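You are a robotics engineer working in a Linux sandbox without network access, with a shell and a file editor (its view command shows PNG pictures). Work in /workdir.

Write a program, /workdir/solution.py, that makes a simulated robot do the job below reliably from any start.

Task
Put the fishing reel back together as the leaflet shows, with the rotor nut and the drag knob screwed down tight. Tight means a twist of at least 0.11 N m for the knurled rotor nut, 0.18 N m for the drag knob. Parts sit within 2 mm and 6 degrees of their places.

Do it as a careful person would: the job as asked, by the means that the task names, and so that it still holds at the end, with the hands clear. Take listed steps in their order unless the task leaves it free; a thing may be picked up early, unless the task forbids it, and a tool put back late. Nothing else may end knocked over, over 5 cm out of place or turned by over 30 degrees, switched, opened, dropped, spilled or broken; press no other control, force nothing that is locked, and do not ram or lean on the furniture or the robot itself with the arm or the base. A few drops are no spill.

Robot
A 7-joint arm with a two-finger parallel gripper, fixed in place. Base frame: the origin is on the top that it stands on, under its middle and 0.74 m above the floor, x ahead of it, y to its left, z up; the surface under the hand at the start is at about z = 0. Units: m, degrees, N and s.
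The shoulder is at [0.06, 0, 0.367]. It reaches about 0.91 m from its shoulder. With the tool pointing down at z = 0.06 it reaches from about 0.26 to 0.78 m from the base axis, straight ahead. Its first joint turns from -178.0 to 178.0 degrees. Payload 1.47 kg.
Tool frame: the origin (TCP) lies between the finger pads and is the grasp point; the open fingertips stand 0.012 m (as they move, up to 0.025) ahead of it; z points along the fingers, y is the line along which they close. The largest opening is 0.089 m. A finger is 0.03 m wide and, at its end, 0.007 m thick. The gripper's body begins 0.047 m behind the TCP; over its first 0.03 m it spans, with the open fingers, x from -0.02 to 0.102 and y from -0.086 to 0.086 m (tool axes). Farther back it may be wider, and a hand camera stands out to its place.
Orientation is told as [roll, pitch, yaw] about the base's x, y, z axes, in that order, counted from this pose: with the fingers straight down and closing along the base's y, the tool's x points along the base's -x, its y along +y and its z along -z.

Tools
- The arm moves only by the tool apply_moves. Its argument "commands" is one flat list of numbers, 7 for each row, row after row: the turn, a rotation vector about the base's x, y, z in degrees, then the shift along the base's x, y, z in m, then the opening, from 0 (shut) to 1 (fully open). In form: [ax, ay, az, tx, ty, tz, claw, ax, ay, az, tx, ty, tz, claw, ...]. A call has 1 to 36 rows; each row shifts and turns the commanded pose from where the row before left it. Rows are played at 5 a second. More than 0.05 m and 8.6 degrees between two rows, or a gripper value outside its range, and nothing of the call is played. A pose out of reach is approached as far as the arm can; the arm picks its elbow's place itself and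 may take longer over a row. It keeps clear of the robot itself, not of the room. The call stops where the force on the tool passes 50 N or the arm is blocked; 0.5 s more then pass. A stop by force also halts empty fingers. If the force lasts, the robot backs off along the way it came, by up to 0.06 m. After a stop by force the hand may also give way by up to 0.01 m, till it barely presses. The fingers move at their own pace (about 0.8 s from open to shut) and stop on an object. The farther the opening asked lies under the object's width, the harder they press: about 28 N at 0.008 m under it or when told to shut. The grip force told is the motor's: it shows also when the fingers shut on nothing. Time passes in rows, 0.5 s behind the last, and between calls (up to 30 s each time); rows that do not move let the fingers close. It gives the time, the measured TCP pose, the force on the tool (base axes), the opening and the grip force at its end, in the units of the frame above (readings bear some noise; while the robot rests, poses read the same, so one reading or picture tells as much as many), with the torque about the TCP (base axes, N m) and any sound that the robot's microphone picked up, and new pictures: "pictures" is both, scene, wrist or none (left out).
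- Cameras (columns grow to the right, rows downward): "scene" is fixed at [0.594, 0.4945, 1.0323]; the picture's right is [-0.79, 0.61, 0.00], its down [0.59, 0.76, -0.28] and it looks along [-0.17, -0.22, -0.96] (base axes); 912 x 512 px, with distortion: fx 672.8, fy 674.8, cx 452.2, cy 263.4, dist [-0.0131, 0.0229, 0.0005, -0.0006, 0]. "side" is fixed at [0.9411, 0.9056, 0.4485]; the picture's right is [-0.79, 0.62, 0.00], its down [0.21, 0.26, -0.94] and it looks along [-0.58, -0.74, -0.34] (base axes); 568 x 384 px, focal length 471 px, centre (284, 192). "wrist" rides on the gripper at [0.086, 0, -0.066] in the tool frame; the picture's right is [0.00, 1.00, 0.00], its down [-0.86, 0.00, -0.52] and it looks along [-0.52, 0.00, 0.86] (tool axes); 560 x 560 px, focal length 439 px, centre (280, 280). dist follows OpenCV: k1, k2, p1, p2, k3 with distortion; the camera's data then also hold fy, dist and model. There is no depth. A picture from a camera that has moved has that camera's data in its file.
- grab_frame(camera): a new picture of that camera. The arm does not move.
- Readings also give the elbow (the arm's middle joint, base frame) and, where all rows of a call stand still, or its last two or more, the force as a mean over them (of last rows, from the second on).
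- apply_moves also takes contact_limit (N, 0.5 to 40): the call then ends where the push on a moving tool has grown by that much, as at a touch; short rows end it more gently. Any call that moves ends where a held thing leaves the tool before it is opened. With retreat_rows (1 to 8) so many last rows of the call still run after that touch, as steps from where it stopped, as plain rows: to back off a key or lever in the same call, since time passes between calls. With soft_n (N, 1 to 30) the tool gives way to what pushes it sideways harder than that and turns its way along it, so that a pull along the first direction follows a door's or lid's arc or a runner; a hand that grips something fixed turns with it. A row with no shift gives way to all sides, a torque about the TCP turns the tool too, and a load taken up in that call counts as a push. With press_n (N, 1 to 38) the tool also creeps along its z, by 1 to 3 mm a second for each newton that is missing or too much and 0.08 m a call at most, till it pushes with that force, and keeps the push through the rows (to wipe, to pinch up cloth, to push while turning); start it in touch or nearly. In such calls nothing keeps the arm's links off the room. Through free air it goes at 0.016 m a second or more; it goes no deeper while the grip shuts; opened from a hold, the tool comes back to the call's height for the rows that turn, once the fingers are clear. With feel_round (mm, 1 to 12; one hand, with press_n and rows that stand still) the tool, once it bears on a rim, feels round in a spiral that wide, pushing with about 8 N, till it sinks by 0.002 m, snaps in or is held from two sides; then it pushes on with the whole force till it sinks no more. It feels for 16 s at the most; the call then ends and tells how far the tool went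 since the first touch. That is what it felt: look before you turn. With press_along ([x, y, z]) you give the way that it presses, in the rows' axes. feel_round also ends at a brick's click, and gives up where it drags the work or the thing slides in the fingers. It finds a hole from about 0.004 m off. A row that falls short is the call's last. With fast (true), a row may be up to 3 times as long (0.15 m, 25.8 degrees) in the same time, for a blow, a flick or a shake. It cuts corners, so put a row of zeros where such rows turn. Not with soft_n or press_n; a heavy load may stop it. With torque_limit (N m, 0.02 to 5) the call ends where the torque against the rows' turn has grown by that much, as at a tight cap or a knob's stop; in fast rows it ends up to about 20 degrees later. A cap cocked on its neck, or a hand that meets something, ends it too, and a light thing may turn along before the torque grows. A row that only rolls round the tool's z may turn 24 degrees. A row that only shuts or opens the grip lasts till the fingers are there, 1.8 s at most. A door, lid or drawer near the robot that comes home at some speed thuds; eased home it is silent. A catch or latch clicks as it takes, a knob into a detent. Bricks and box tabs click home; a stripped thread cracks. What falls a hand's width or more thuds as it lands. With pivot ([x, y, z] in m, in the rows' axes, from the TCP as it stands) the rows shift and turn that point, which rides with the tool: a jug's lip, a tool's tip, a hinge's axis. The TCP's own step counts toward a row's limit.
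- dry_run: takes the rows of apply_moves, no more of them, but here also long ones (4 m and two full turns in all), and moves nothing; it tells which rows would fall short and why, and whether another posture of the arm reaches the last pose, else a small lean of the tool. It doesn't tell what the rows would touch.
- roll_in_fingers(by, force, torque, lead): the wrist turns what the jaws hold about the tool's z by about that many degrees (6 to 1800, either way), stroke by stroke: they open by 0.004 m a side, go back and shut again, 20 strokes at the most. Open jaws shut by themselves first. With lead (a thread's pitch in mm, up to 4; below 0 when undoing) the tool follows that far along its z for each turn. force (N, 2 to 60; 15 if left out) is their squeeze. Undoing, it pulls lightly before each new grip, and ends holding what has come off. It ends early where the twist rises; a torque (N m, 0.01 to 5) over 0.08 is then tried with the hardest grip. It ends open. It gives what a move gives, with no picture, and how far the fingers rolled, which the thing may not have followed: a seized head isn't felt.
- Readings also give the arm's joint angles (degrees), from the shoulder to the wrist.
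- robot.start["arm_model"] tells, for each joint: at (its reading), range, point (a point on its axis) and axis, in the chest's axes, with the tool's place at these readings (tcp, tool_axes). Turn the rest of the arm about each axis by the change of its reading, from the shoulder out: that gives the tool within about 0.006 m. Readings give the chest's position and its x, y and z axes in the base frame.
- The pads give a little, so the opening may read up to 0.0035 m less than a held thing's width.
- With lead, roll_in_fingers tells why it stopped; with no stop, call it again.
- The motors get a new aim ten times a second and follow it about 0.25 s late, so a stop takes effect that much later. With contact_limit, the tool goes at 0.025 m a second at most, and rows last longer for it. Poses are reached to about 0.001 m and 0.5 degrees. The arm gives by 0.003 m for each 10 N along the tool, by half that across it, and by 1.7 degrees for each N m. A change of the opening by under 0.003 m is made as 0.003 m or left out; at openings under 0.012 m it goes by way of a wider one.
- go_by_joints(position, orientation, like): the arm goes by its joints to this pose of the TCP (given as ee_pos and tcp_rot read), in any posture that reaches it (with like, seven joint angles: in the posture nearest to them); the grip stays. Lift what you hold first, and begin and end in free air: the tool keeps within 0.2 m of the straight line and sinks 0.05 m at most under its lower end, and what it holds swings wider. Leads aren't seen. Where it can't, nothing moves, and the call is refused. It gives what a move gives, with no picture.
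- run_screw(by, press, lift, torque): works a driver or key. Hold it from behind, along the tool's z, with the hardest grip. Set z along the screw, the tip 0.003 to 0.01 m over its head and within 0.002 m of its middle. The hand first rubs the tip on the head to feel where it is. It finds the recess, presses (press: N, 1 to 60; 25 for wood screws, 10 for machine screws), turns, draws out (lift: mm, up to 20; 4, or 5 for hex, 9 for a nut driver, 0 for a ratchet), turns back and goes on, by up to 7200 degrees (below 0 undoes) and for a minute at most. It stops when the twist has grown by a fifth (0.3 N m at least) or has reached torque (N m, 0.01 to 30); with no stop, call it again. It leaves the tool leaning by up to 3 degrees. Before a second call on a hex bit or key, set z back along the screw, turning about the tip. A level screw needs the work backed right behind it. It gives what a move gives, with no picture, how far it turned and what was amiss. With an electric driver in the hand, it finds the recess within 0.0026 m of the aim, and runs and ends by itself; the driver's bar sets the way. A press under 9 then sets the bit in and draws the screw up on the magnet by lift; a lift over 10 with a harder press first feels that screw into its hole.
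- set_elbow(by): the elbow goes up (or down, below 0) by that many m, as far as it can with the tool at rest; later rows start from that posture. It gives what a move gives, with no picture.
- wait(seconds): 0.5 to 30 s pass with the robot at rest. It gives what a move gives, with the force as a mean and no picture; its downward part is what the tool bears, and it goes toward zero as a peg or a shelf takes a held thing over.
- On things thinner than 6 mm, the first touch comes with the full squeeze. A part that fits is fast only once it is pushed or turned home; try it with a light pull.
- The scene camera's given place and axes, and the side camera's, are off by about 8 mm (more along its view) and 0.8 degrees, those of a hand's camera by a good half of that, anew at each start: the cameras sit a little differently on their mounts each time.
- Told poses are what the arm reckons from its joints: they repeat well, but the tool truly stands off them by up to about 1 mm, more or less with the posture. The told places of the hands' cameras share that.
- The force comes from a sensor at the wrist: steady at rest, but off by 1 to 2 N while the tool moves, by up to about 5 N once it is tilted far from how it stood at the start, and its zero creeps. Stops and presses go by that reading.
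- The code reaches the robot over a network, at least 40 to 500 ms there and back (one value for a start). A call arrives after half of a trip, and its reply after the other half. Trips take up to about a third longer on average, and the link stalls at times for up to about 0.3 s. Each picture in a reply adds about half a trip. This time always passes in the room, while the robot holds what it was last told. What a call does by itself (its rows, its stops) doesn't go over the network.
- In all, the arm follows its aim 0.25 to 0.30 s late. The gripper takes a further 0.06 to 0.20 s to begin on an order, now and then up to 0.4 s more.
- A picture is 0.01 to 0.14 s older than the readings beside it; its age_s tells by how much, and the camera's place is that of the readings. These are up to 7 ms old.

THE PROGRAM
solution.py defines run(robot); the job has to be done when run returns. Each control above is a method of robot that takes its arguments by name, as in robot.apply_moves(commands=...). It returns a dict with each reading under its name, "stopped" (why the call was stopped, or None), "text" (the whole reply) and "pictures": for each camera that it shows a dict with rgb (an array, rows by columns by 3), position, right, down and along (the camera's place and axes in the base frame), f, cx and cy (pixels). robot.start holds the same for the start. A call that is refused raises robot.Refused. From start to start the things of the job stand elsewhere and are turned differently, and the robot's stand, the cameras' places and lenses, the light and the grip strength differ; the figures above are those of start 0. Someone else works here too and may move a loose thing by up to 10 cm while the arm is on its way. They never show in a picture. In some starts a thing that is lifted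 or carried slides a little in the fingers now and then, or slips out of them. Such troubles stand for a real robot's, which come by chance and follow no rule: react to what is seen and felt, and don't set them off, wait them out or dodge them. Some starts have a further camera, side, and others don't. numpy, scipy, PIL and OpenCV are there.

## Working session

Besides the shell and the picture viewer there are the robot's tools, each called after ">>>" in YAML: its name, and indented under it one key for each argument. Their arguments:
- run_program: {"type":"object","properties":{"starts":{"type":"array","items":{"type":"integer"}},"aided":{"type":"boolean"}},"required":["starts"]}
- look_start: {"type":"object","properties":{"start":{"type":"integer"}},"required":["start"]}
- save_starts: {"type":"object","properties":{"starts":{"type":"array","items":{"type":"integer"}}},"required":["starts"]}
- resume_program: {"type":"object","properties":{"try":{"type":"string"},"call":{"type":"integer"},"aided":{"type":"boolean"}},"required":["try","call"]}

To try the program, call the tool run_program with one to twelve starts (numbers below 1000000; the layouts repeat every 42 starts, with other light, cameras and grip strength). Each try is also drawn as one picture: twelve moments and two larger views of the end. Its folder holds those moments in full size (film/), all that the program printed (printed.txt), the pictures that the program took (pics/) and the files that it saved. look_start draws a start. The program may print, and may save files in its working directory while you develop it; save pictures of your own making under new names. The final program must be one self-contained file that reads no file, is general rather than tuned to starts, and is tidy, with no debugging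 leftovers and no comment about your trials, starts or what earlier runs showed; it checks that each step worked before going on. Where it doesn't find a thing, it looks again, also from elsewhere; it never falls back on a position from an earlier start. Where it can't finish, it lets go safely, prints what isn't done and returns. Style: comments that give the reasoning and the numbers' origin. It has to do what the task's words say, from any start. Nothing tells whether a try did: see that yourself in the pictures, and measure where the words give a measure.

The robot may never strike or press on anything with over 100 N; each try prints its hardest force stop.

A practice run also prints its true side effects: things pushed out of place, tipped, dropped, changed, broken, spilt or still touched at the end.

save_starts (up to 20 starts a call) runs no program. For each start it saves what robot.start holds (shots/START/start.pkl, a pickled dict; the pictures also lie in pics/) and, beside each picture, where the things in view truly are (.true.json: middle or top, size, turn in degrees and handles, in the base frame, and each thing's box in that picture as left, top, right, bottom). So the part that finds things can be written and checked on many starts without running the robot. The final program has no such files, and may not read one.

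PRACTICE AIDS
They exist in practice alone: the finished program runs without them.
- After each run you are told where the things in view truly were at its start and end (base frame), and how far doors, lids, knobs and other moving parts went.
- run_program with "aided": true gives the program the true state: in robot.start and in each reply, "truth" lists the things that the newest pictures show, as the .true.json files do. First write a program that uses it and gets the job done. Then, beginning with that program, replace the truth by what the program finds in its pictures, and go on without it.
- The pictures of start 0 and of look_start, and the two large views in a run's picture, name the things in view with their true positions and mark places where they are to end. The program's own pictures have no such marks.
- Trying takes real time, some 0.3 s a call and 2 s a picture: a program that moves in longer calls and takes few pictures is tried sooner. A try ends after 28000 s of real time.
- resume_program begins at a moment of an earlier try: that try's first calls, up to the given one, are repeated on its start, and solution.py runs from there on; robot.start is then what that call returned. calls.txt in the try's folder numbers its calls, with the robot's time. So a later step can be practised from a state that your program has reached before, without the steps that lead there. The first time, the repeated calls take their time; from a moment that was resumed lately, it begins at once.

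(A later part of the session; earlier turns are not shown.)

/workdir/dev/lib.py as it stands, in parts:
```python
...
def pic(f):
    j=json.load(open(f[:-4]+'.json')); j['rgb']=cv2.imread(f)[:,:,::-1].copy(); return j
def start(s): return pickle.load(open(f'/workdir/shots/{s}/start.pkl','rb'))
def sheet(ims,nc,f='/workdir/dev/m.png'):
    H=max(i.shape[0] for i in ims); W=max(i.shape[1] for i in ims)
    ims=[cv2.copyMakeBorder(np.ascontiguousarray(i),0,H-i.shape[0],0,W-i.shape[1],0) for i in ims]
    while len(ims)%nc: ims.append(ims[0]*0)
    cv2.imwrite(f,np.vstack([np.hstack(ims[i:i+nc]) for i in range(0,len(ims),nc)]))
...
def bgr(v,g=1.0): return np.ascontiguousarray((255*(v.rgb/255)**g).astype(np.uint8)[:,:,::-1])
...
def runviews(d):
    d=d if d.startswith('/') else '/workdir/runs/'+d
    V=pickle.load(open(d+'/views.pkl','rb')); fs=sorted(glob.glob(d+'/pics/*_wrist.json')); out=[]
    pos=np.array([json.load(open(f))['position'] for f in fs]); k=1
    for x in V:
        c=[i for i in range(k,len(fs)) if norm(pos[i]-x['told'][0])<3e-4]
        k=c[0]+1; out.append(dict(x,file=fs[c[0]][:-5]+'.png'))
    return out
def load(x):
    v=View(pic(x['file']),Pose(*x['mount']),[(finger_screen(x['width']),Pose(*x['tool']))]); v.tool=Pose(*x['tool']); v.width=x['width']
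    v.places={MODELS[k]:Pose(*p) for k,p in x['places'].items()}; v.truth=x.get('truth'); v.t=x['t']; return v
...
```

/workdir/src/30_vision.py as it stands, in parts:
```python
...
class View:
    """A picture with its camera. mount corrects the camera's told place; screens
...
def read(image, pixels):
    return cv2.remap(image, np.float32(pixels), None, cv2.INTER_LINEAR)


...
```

```bash
cd /workdir && for f in dev/hooks.py dev/mk.sh dev/log.sh dev/lib.py dev/state.py dev/t6.py dev/t7.py dev/t8.py dev/dropdata.py dev/drop.py dev/landed.py dev/moved.py; do echo "=== $f"; cat $f; done; ls runs
```

```text
=== dev/hooks.py


import pickle, time, traceback
_D = dict(lines=[], views=[], job=None, t0=time.time())
def _f(x):
    if isinstance(x, Pose):
        t = f' tilt {x.tilt:.1f}' if 0.05 < x.tilt < 90 else (f' lean {180 - x.tilt:.1f}' if x.tilt >= 90 else '')
        return '<%.1f %.1f %.1f y%.1f%s>' % (*(x.p * 1000), yaw_of(x) if x.tilt >= 90 else x.yaw, t)
    if isinstance(x, (float, np.floating)): return f'{x:.4g}'
    if isinstance(x, (np.ndarray, list, tuple)): return '[' + ' '.join(_f(y) for y in x) + ']'
    if isinstance(x, str): return x[:90]
    return str(x)
def dev(*a):
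    _D['lines'].append('%6.1f ' % _D['job'].arm.reading['time_s'] + ' '.join(_f(x) for x in a))
def dev_begin(job): _D['job'] = job
def dev_view(scout, view):
    arm = scout.arm; P = lambda p: (p.p, p.R)
    _D['views'].append(dict(told=P(view.told), mount=P(scout.mount), tool=P(arm.pose), width=arm.width, t=arm.reading['time_s'],
                            places={m.name: P(p) for m, p in scout.places.items()}, truth=arm.reading.get('truth')))
    dev('LOOK', len(_D['views']) - 1, arm.pose, np.round(arm.reading['joint angles']))
def dev_end():
    dev('END real', time.time() - _D['t0'], 'cpu', time.process_time())
    open('log.txt', 'w').write('\n'.join(_D['lines']) + '\n' + traceback.format_exc())
    pickle.dump(_D['views'], open('views.pkl', 'wb'))
def dev_offset(): return np.zeros(3)
def dev_text(arm): _D['lines'].append('   TEXT ' + arm.reading['text'][:600].replace('\n', ' | '))
=== dev/mk.sh
cd /workdir; cat src/*.py $@ > solution.py; python3 -m pyflakes solution.py 2>/dev/null; python3 -c "import ast;ast.parse(open('solution.py').read())"; wc -l solution.py
=== dev/log.sh
# short log of runs
for d in "$@"; do echo "#### $d"; grep -v -e '  measure ' -e LOOK -e ' notice ' -e creep -e ' stroke ' -e ' turned ' $d/log.txt | sed 's/stopped in row [0-9]*: the force on the tool changed by as much as was asked; the commanded pos\?/TOUCH/; s/; the commanded pose.*measured one\?//' | cut -c1-190; done
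=== dev/lib.py
import glob,json,pickle,sys,os,time
for _f in sorted(glob.glob('/workdir/src/*.py')): exec(compile(open(_f).read(),_f,'exec'))
np.set_printoptions(precision=4,suppress=True,linewidth=170)
def pic(f):
    j=json.load(open(f[:-4]+'.json')); j['rgb']=cv2.imread(f)[:,:,::-1].copy(); return j
def start(s): return pickle.load(open(f'/workdir/shots/{s}/start.pkl','rb'))
def sheet(ims,nc,f='/workdir/dev/m.png'):
    H=max(i.shape[0] for i in ims); W=max(i.shape[1] for i in ims)
    ims=[cv2.copyMakeBorder(np.ascontiguousarray(i),0,H-i.shape[0],0,W-i.shape[1],0) for i in ims]
    while len(ims)%nc: ims.append(ims[0]*0)
    cv2.imwrite(f,np.vstack([np.hstack(ims[i:i+nc]) for i in range(0,len(ims),nc)]))
NAMES={'reel rotor':ROTOR,'click gear':GEAR,'reel spool':SPOOL,'fiber drag washer':FIBRE,'steel drag washer':STEEL,'knurled rotor nut':NUT,'drag knob':KNOB,'washer rest':REST,'leaflet':LEAFLET}
def true_pose(t):
    m=NAMES[t['name']]; c=np.array(t['centre'],float); c[2]=t['foot_top_z'][0]; y=t['yaw']
    if m is ROTOR: y-=90; c-=about_z(y)[:,0]*0.007
    if m is LEAFLET: y-=90; c+=about_z(y)[:,0]*0.0965
    return m,upright(c,y)
def truth(s):
    t={}
    for ss in (s%42, s%42+42):
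      for c in ('scene','wrist','side'):
        try:
            for x in json.load(open(f'/workdir/shots/{ss}/pics/000_{c}.true.json'))['things']:
                if x['name'] in NAMES: m,p=true_pose(x); t.setdefault(m,p)
        except FileNotFoundError as e: pass
    if FIBRE in t and STEEL in t and REST not in t:
        t[REST]=upright((t[FIBRE].p+t[STEEL].p)*[.5,.5,0],t[FIBRE].yaw)
    return t
def draw(im,v,m,p,col=(255,0,255),z=1,o=(0,0)):
    for s in m.solids:
        import copy
        s=copy.copy(s)
        if isinstance(s,Rod): P=np.linspace(s.a,s.a+s.span,5)
        else: s.sharp='tbh' if getattr(s,'bore',1) else 'tb'; P=s.edges(p.into(v.camera.p))[0]
        for u in (v.project(p.out(P))-o)*z:
            if np.abs(u).max()<5000: cv2.circle(im,tuple((u*16).astype(int)),8,col,-1,cv2.LINE_AA,4)
def bgr(v,g=1.0): return np.ascontiguousarray((255*(v.rgb/255)**g).astype(np.uint8)[:,:,::-1])
_s=start(0); _v=View(_s['pictures']['wrist']); CAM_IN_TOOL=tool_at(_s['ee_pos'],0).inverse()@_v.told
def wview(f,mount=Pose(),w=FULL):
    v=View(pic(f),mount); v.tool=v.told@CAM_IN_TOOL.inverse(); v.screens=[(finger_screen(w),v.tool)]; v.name=f; return v
def over(v,m,p,around=[],size=None,z=2,g=0.7):
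    P,uv,n=outline(v,m,p,around); im=bgr(v,g)
    if size is None: o=np.zeros(2); S=v.size
    else: o=(v.project(p.out(m.middle))-size).round(); S=np.array([2*size]*2)
    im=cv2.warpAffine(im,np.array([[z,0,-o[0]*z],[0,z,-o[1]*z]],float),tuple(int(x*z) for x in S),flags=cv2.INTER_CUBIC)
    for u in (uv-o)*z: cv2.circle(im,tuple((u*16).astype(int)),14,(255,0,255),-1,cv2.LINE_AA,4)
    return im
def fm(m): return f'{(m.p*1000).round(2)} {np.degrees(rotvec_of(m.R)).round(2)}'
MODELS={m.name:m for m in (STAND,REEL,LEAFLET,REST,*SEATS)}
def runviews(d):
    d=d if d.startswith('/') else '/workdir/runs/'+d
    V=pickle.load(open(d+'/views.pkl','rb')); fs=sorted(glob.glob(d+'/pics/*_wrist.json')); out=[]
    pos=np.array([json.load(open(f))['position'] for f in fs]); k=1
    for x in V:
        c=[i for i in range(k,len(fs)) if norm(pos[i]-x['told'][0])<3e-4]
        k=c[0]+1; out.append(dict(x,file=fs[c[0]][:-5]+'.png'))
    return out
def load(x):
    v=View(pic(x['file']),Pose(*x['mount']),[(finger_screen(x['width']),Pose(*x['tool']))]); v.tool=Pose(*x['tool']); v.width=x['width']
    v.places={MODELS[k]:Pose(*p) for k,p in x['places'].items()}; v.truth=x.get('truth'); v.t=x['t']; return v
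def events(d,key):
    """(view index, line) of log lines holding key"""
    out=[]; i=-1
    for l in open(f'/workdir/runs/{d}/log.txt'):
        w=l.split()
        if len(w)>2 and w[1]=='LOOK': i=int(w[2])
        if key in l: out.append((i,l.rstrip()))
    return out
=== dev/state.py
# usage: state.py RUN TIME  -> prints code that restores the scout's knowledge at that time
import sys,pickle
V=pickle.load(open(f'/workdir/runs/{sys.argv[1]}/views.pkl','rb')); t=float(sys.argv[2])
v=([x for x in V if x['t']>=t] or V[-1:])[0]
P=lambda p:f'Pose({p[0].tolist()},{p[1].tolist()})'
print(f'''
def restore(robot):
    job=Job(robot); dev_begin(job); s=job.scout; s.mount={P(v['mount'])}
    M={{m.name:m for m in (STAND,REEL,LEAFLET,REST,*SEATS)}}
    s.places.update({{{', '.join(f'M[{k!r}]:{P(p)}' for k,p in v['places'].items())}}})
    s.loose[:]=[m for m in s.loose if m not in s.places or s.places[m].p[2]<0.08]
    a=job.arm; a.opening=a.width-0.012 if a.reading['gripper_force']>10 else a.width
    return job
def run(robot):
    job=restore(robot)
    try: test(job,job.arm,job.scout,robot)
    except Trouble as t: dev('TROUBLE',str(t))
    finally: dev_end()
''')
=== dev/t6.py
exec(open('/workdir/dev/lib.py').read())
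R=pickle.load(open('dev/reels.pkl','rb')); R[27]=(np.array([.36885,-.12712,0]),47.5)
class Rb: pass
def lean_of(t): return round(np.degrees(np.arcsin(-(about_z(-yaw_of(t))@t.R[:,2])[0])))
for s in (map(int,sys.argv[1:]) if len(sys.argv)>1 else range(42)):
    rb=Rb(); rb.start=start(s); a=Arm(rb); T=truth(s); reel=upright(*R[s])
    if s!=27:
        v=View(rb.start['pictures']['scene']); d=[]
        for m in (ROTOR,SPOOL,GEAR,NUT,KNOB):
            f=[p for sc,p in search(v,m,T[m].p,0.05,[],most=1) if sc>0.65]
            if f: d.append((T[m].p-f[0].p,1/(norm(T[m].p-reel.p)+0.02)**2))
        reel=reel.shifted(np.average([x for x,w in d],0,[w for x,w in d]))
    P={STAND:Pose(),REEL:reel,**T}; pl=Planner(a,P); o=f'{s}:'; t0=time.time()
    for m in SEATS:
        g=pl.grasp(m); r=norm((P[m].p-a.foot)[:2])
        if g is None:
            o+=f' {m.name[:5]}!!(r={r:.2f})'
        else:
            gr,t,op=g; h=t.inverse()@P[m]; rel=pl.release(m,gr,h); room=pl.room(t,op,pl.around(m),HOVER); off=t.into(P[m].p+UP*(gr.top+gr.depth)/2)[0]
            if lean_of(t) or abs(off)>.001 or room<0.004 or gr is not GRIPS[m][0]: o+=f' {m.name[:5]}(r={r:.2f} G{GRIPS[m].index(gr)} l{lean_of(t)} o{off*1000:.0f} g{room*1000:.1f} z+{(rel.p[2]-SEATS[m].landing)*1000:.0f})'
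        P[m]=reel.raised(SEATS[m].home)
    print(o,f'{time.time()-t0:.1f}s',flush=True)
=== dev/t7.py
exec(open('/workdir/dev/lib.py').read())
for d in sys.argv[1:]:
    V=runviews(d)
    for i,l in events(d,'on shaft'):
        part=[m for m in SEATS if m.name in l][0]; v=load(V[i]); pl=v.places; reel=pl[REEL]
        around=[(m,p) for m,p in pl.items() if m is not part]
        yaw=float(l.split(' y')[-1].rstrip('>'))
        out=[]
        for dz in (-6,-3,0,3,6,9,12,15):
            pose=upright(reel.p+UP*(SEATS[part].landing+dz*MM),yaw)
            p,share,_=fit([v],part,pose,around,(.3,.3,.3,0,0,4*bool(part.period)))
            out.append('%.2f/%.2f'%(match(v,part,p,around)[0],share))
        print(d[-7:],i,part.name.ljust(13),' '.join(out), l.split('<')[1].split()[2])
=== dev/t8.py
exec(open('/workdir/dev/dropdata.py').read())
C=cases(); sel=sys.argv[1:]; out=[]
for n,(d,part,xs,t) in enumerate(C):
    if sel and not (str(n) in sel or (sel[0] in ('even','odd') and n%2==(sel[0]=='odd'))): continue
    views=[load(x) for x in xs]; around=[(m,p) for m,p in views[-1].places.items() if m is not part and not m.name.startswith('ball')]
    c=np.array(t['centre']); t0=time.time(); G=[]
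    for v in views: G+=search(v,part,c+(0.008,-0.006,0),0.05,around,most=2,fallen=True)[:4]
    if not G: print(n,d[-2:],part.name,'NOTHING'); continue
    F=sorted([locate(views,part,g,around) for s,g in G],key=lambda m:-m[0]); m,p=F[0]
    mid=(p.out(part.corners).min(0)+p.out(part.corners).max(0))/2 if part is ROTOR else p.out(part.middle)
    rival=[f for f,q in F if abs(q.tilt-p.tilt)>25][:1]
    print(n,d[-2:],part.name.ljust(12),len(views),'true tilt',t['tilt'],'got %.0f merit %.2f'%(p.tilt,m),'err',((mid-c)*1000).round(1),'rival',np.round(rival,2),'best colour %.2f'%max(s for s,g in G),'%.1fs'%(time.time()-t0),flush=True)
    if sel and sel[0].isdigit(): out+=[over(v,part,p,around,size=110,z=1.5) for v in views]
if out: sheet(out,4)
=== dev/dropdata.py
exec(open('/workdir/dev/lib.py').read())
KEY={ROTOR:'reel rotor',GEAR:'click gear',SPOOL:'reel spool',FIBRE:'fiber drag washer',STEEL:'steel drag washer',NUT:'knurled rotor nut',KNOB:'drag knob'}
class Any(dict):
    def __missing__(s,k): return Model(k,'',(0,0,0),1,0,[Tube(1,0,1,'')])
MODELS=Any(MODELS)
def cases(pattern='/workdir/runs/021_*'):
    out=[]
    for d in sorted(glob.glob(pattern)):
        d=os.path.basename(d); V=runviews(d); by={}
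        for i,l in events(d,' VIEW '):
            part=[m for m in sorted(SEATS,key=lambda m:-len(m.name)) if 'VIEW '+m.name in l][0]
            by.setdefault(part,[]).append(V[i])
        for part,xs in by.items():
            t=[t for x in xs for t in x['truth'] if t['name']==KEY[part]]
            if t: out.append((d,part,xs,t[-1]))
    return out
=== dev/drop.py

def truth_of(reading, part):
    key={ROTOR:'reel rotor',GEAR:'click gear',SPOOL:'reel spool',FIBRE:'fiber drag washer',STEEL:'steel drag washer',NUT:'knurled rotor nut',KNOB:'drag knob'}[part]
    return ([t for t in reading.get('truth') or [] if t['name']==key] or [None])[0]
def dev_offset():
    a=RNG.uniform(0,360); d=RNG.choice([1.2,1.8,2.5]); dev('OFFSET',d,a)
    return about_z(a)[:,0]*d*MM
def run(robot):
    global RNG
    job=Job(robot); dev_begin(job); arm,scout=job.arm,job.scout
    seed=int(abs(robot.start['ee_pos'][0])*1e4); RNG=np.random.default_rng(seed); k=[0,0,1,1,3,4,4,4][seed%8]
    try:
        scout.survey()
        for i,part in enumerate(SEATS):
            dev('=====',part.name)
            if i<k:
                job.fit_part(part); continue
            scout.wanted=part
            try:
                grip,held=job.pick(part); goal=job.plan.release(part,grip,held)
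                path=job.plan.route(goal.at_height(TIP+0.018)@held.inverse(),0.02,(part,held))
                n=int(RNG.integers(max(1,len(path)-14),len(path)-1)); lean=RNG.uniform(-14,14)
                path=[Pose(t.p+UP*0.004,turn(t.R[:,1]*np.radians(lean*min(1,(j+1)/3)))@t.R) for j,t in enumerate(path)]
                rows=[]; a=arm.aim
                for j,t in enumerate(path[:n+4]):
                    sp=np.degrees(rotvec_of(t.R@a.R.T)); rows+=[*sp,*(t.p-a.p),(arm.opening if j<n-1 else min(FULL,grip.width+0.012))/FULL]; a=t
                for j in range(0,len(rows),36*7): arm.reading=robot.apply_moves(commands=[float(x) for x in rows[j:j+36*7]],fast=True)
                arm.aim=arm.pose; dev('DROPPED',part.name,path[min(n+1,len(path)-1)]@held,arm.reading['stopped'])
            except Trouble as t: dev('!!! TROUBLE',str(t))
            job.holding=None; arm.opening=FULL; scout.places.pop(part,None); scout.loose.remove(part)
            arm.move(arm.aim.at_height(0.25)); robot.wait(seconds=2)
            t=None
            for j in range(4):
                r=robot.apply_moves(commands=[0,0,0,0,0,0,1],pictures='both'); t=truth_of(r,part)
                if t: break
                tool=job.plan.lookout(scout.places[REEL].out(about_z(120*j)@(0.12,0,0)))
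                if tool: scout.go(tool)
            dev('LANDED',part.name,str(t and (t['centre'],t['yaw'],t['tilt'],t['foot_top_z'])))
            if t is None or t['centre'][2]<-0.02: continue
            c=np.array(t['centre']); things=job.plan.around(); seen=[]
            for lean,twist in itertools.product((10,-10,30),(0,100,-100,50,-50,150,-150)):
                tool=tool_at((0,0,0),arm.easy_yaw(c)+twist,lean); tool=tool.shifted(c-tool.out(LENS+0.22*SIGHT))
                if len(seen)<2 and all(abs(twist-x)>60 for x in seen) and job.plan.room(tool,FULL,things)>0.015 and job.plan.in_sight(tool,c+UP*0.005,things):
                    try: scout.go(tool)
                    except Trouble: continue
                    scout.look(); seen.append(twist); dev('VIEW',part.name,str(truth_of(arm.reading,part) and (truth_of(arm.reading,part)['centre'],truth_of(arm.reading,part)['tilt'])))
            r=part.radius/MM
            BALL=Model('ball '+part.name,part.colour,(0,0,0),r,0,[Tube(1.7*r,-20,(t['foot_top_z'][1]-c[2])/MM,part.colour)]); scout.places[BALL]=Pose(c)
    except Trouble as t: dev('!!! TROUBLE',str(t))
    except Exception: dev('CRASH'); _D['lines'].append(traceback.format_exc())
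    dev_end()
=== dev/landed.py
import glob,re,sys,numpy as np
rows=[]
for d in sorted(glob.glob(sys.argv[1])):
    L=open(d+'/log.txt').read().split('\n'); 
    for l in L:
        if 'calibrated' in l: m=re.search(r'<(\S+) (\S+) \S+ y(\S+)>',l); reel=np.array([float(m[1]),float(m[2])]); a=np.radians(float(m[3])); R=np.array([[np.cos(a),np.sin(a)],[-np.sin(a),np.cos(a)]])
        if 'DROPPED' in l: m=re.search(r'DROPPED (.*) <(\S+) (\S+) (\S+) y\S+( tilt (\S+))?>',l); dr=np.array([float(m[i]) for i in (2,3,4)]); tl=m[6]
        if 'LANDED' in l:
            n=l.split('LANDED ')[1]; name=n.split(' (')[0].split(' None')[0]
            if 'None' in n: rows.append((name,d[-2:],'from',(R@(dr[:2]-reel)).round(),round(dr[2]),tl,'lost')); continue
            c,y,t,f=eval('('+n.split(' (')[1]); c=np.array(c)*1000
            rows.append((name,d[-2:],'from',(R@(dr[:2]-reel)).round(),round(dr[2]),tl,'to',(R@(c[:2]-reel)).round(),'z',round(f[0]*1000),'tilt',t,'moved',round(np.linalg.norm(c[:2]-dr[:2]))))
for r in sorted(rows,key=lambda r:r[0]): print(*r)
=== dev/moved.py
exec(open('/workdir/dev/lib.py').read())
for d in sys.argv[1:]:
    V=pickle.load(open(d+'/views.pkl','rb')); last={}; out=[]
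    for x in V:
        T=x['truth']; T=T['wrist']['things'] if isinstance(T,dict) and 'wrist' in T else T
        for t in T or []:
            c=np.array(t['centre']); n=t['name']
            if n in last and norm(c-last[n][1])>0.003 and c[2]<0.06: out.append(f"{n} t{last[n][0]:.0f}-{x['t']:.0f} {norm(c-last[n][1])*1000:.0f}mm -> {c}")
            last[n]=(x['t'],c)
    print(d[5:],out)
    print('    ',[l.split('in hand ')[1].split()[0]+l.split('->')[1].rstrip()[:24]+'..'+l.split()[-2] for l in open(d+'/log.txt') if 'in hand' in l and 'True' in l])
002_start1
005_start0
006_start0
007_start0
008_start0
009_start0
010_start0
011_start0
012_start0
013_start0
014_start0
014_start10
014_start11
014_start18
014_start2
014_start23
014_start27
014_start38
014_start39
014_start51
014_start8
014_start9
015_start0
016_start0
017_start0
018_start1
018_start2
018_start3
018_start5
019_start1
019_start10
019_start11
019_start12
019_start13
019_start14
019_start2
019_start4
019_start6
019_start7
019_start8
019_start9
020_start12
020_start5
020_start7
021_start42
021_start47
021_start49
021_start52
021_start53
021_start55
021_start56
021_start65
021_start67
021_start69
021_start72
021_start73
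```

```bash
cd /workdir && cat > /tmp/v.py <<'E'
exec(open('/workdir/dev/lib.py').read())
ims=[]
for d in ('019_start1','019_start6','019_start9','019_start12'):
    V=runviews(d); v=load(V[0]); ims.append(cv2.resize(bgr(v),(384,384)))
    s=View(pic(f'/workdir/runs/{d}/pics/000_scene.png')) if os.path.exists(f'/workdir/runs/{d}/pics/000_scene.png') else View(start(int(d[9:]))['pictures']['scene'])
    ims.append(cv2.resize(bgr(s),(684,384)))
sheet([np.hstack(ims[i:i+2]) for i in range(0,8,2)],2)
im=cv2.imread('/workdir/dev/m.png'); cv2.imwrite('/workdir/dev/m.png',cv2.resize(im,None,fx=.7,fy=.7,interpolation=cv2.INTER_AREA))
E
python3 /tmp/v.py; sh dev/log.sh runs/019_start1 | head -60
```

```text
#### runs/019_start1
   5.4 reel 0.9099 <463.0 -161.4 0.0 y81.5>
  33.9 calibrated <467.4 -155.0 -0.0 y80.9> 0.8839 <-4.5 -2.3 -5.2 y-0.2 tilt 0.2>
  33.9 ===== rotor
  58.9 down rotor None <583.6 -291.9 36.4 y-176.1 lean 0.0> <583.6 -292.2 36.9 y-176.2 lean 0.0> [-0.1 0 0.1]
  60.4 gripped 0.0825 21.2 [-0.1 -0.2 0.9]
  69.2 in hand rotor 0.7665 False 0.7562 <-0.1 0.0 36.8 y0.0 lean 0.0> -> [-0.3268 -0.227 0.04546] [-0.000943 -0.000943 0.5403]
  75.8 slid rotor None <467.3 -155.3 92.0 y80.7 tilt 0.1> <467.4 -155.0 92.0 y80.9> [-0.7 -0.1 2] 0.0825
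  80.0 on shaft rotor [0.7443 0.6796 0.4532 0.4471 0.3377 0.3312 0.2916 0.2717 0.2341 0.2338 0.2329 0.1801 0.1654 0.1647 0.1221 0.1222 0.1108] <467.5 -155.3 91.4 y80.4>
  84.0 ===== rotor nut
  95.0 down rotor nut None <419.7 50.6 27.2 y-164.9 lean 0.2> <419.7 50.6 26.9 y-165.0 lean 0.0> [-0.5 -0.1 0.2]
  96.3 gripped 0.0207 20.7 [-0.4 0.2 0.1]
 105.6 in hand rotor nut 0.9839 False 0.9429 <-0.3 0.0 26.9 y-164.9 lean 0.2> -> [-0.007669 -0.02764 -0.001132] [-1.242e-17 3.106e-17 -3.954e-15]
 111.3 slid rotor nut TOUCH <467.4 -155.2 110.3 y-39.0 tilt 0.1> <467.4 -155.0 110.0 y-39.1> [-0.1 -0.5 0.5] 0.0207
 115.3 on shaft rotor nut [0.8652 0.8193 0.4863 0.5137 0.3684 0.3451 0.3751 0.2891 0.2588 0.243 0.2439 0.2761] <467.4 -154.9 109.7 y-39.1>
 198.2 held rotor nut 0.1067 0.1039 -108.9
 201.8 held rotor nut 0.1067 0.1039 -111.9
 206.3 held rotor nut 0.21 0.1039 -117.9
 210.6 on shaft rotor nut [0.7817 0.7382 0.4661 0.4802 0.3534 0.318 0.2614 0.2762 0.2327 0.1679 0.1233 0.1265 0.1514 0.1288] <467.5 -155.1 103.9 y41.3>
 216.8 ===== click gear
 232.3 down click gear None <809.9 -206.4 30.4 y-195.1 lean 23.9> <809.7 -206.3 30.7 y-195.0 lean 24.0> [-0.2 0.2 0.5]
 233.8 gripped 0.0215 20.8 [-0.2 0.2 0.5]
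 245.1 in hand click gear 0.7962 False 0.6301 <-9.9 0.0 28.8 y-193.9 lean 23.9> -> [0.08434 -0.01017 0.03587] [9.613e-16 6.272e-16 -1.645e-15]
 250.1 slid click gear None <467.6 -155.2 116.3 y5.9 tilt 0.1> <467.4 -155.0 116.5 y5.9> [-0.5 -0.1 2.2] 0.0215
 254.0 on shaft click gear [0.7394 0.6559 0.6284 0.4654 0.3921 0.3897 0.367 0.4289 0.3047 0.3394 0.2665] <467.6 -155.0 115.4 y5.9>
 262.3 ===== spool
 271.3 down spool None <596.5 -133.1 39.5 y-194.9 lean 0.1> <596.7 -132.8 40.2 y-195.0 lean 0.0> [-0.7 -0.1 0.3]
 272.8 gripped 0.0581 20.7 [-0.2 0.3 0.9]
 281.3 in hand spool 0.7653 True 0.7374 <0.1 0.0 40.8 y-194.9 lean 0.1> -> [-0.3174 -0.03868 1.095] [-1.781e-15 0.5301 -1.13e-15]
 287.4 slid spool TOUCH <467.8 -155.1 113.3 y5.7 tilt 0.1> <467.4 -155.0 109.3 y5.9> [-1 0 1.3] 0.0581
 291.1 on shaft spool [0.847 0.5503 0.4861 0.481 0.4261 0.3747 0.3572 0.339 0.3183 0.3013 0.2608 0.2501 0.1984 0.1696 0.1315] <467.6 -155.1 100.7 y5.9>
 291.1 ===== fibre washer
 302.7 down fibre washer None <629.7 -23.6 41.0 y-109.5 lean 0.1> <630.0 -23.5 42.3 y-109.4 lean 0.0> [-0.4 0.3 0.2]
 304.2 gripped 0.0241 20.1 [-0.3 0.2 0.6]
 313.4 in hand fibre washer 0.9133 False 0.987 <0.2 0.0 23.4 y-105.1 lean 0.0> -> [0.5219 -0.1147 0.2207] [8.343e-18 3.733e-18 7.056e-16]
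 316.8 slid fibre washer None <467.8 -154.8 148.4 y-98.9 tilt 0.2> <467.4 -155.0 149.0 y-99.1> [-0.6 0.5 1.3] 0.0241
 320.4 on shaft fibre washer [0.7145 0.4723 0.4372 0.3938 0.2494 0.2126] <467.4 -155.1 134.5 y-99.1>
 320.4 ===== steel washer
 331.3 down steel washer None <682.0 -27.1 41.8 y-109.5 lean 0.1> <681.7 -27.6 42.3 y-109.4 lean 0.0> [-0.3 0.2 0.5]
 332.8 gripped 0.0233 19.9 [-0.1 0.2 0.7]
 342.3 in hand steel washer 0.8945 False 0.9865 <0.0 0.0 23.9 y-105.1 lean 0.1> -> [0.01357 0.04065 -0.0339] [7.653e-17 -2.381e-14 -4.824e-17]
 345.6 slid steel washer None <467.7 -154.8 148.3 y-99.2 tilt 0.2> <467.4 -155.0 149.0 y-99.1> [0 0.1 0.2] 0.0233
 349.1 on shaft steel washer [0.9035 0.7626 0.4431 0.3366 0.2854] <467.5 -154.7 137.6 y-99.1>
 349.1 ===== drag knob
 359.3 down drag knob None <255.8 -82.4 26.9 y-201.6 lean 8.1> <255.6 -83.2 27.2 y-201.6 lean 8.0> [-0.4 -0.2 0.4]
 360.8 gripped 0.0407 20.9 [-0.2 0.3 0.3]
 371.6 in hand drag knob 0.7243 False 0.7556 <1.1 0.0 27.1 y-104.3 lean 8.1> -> [0.2298 0.07729 0.09617] [-0.006949 -3.843e-15 -0.04883]
 375.0 slid drag knob TOUCH <468.0 -155.4 145.2 y-98.9 tilt 0.1> <467.4 -155.0 145.5 y-99.1> [-0.4 -0.4 0.9] 0.0407
 378.7 on shaft drag knob [0.8297 0.5734 0.3432 0.2758] <467.8 -155.1 144.8 y-103.3>
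 490.2 held drag knob 0.1167 0.1403 -47.17
 495.0 held drag knob 0.3267 0.1402 -72.17
 498.6 on shaft drag knob [0.7406 0.5236 0.35 0.2745 0.1993] <467.4 -155.6 140.2 y88.4>
 500.9 END real 731 cpu 42.12
NoneType: None
```

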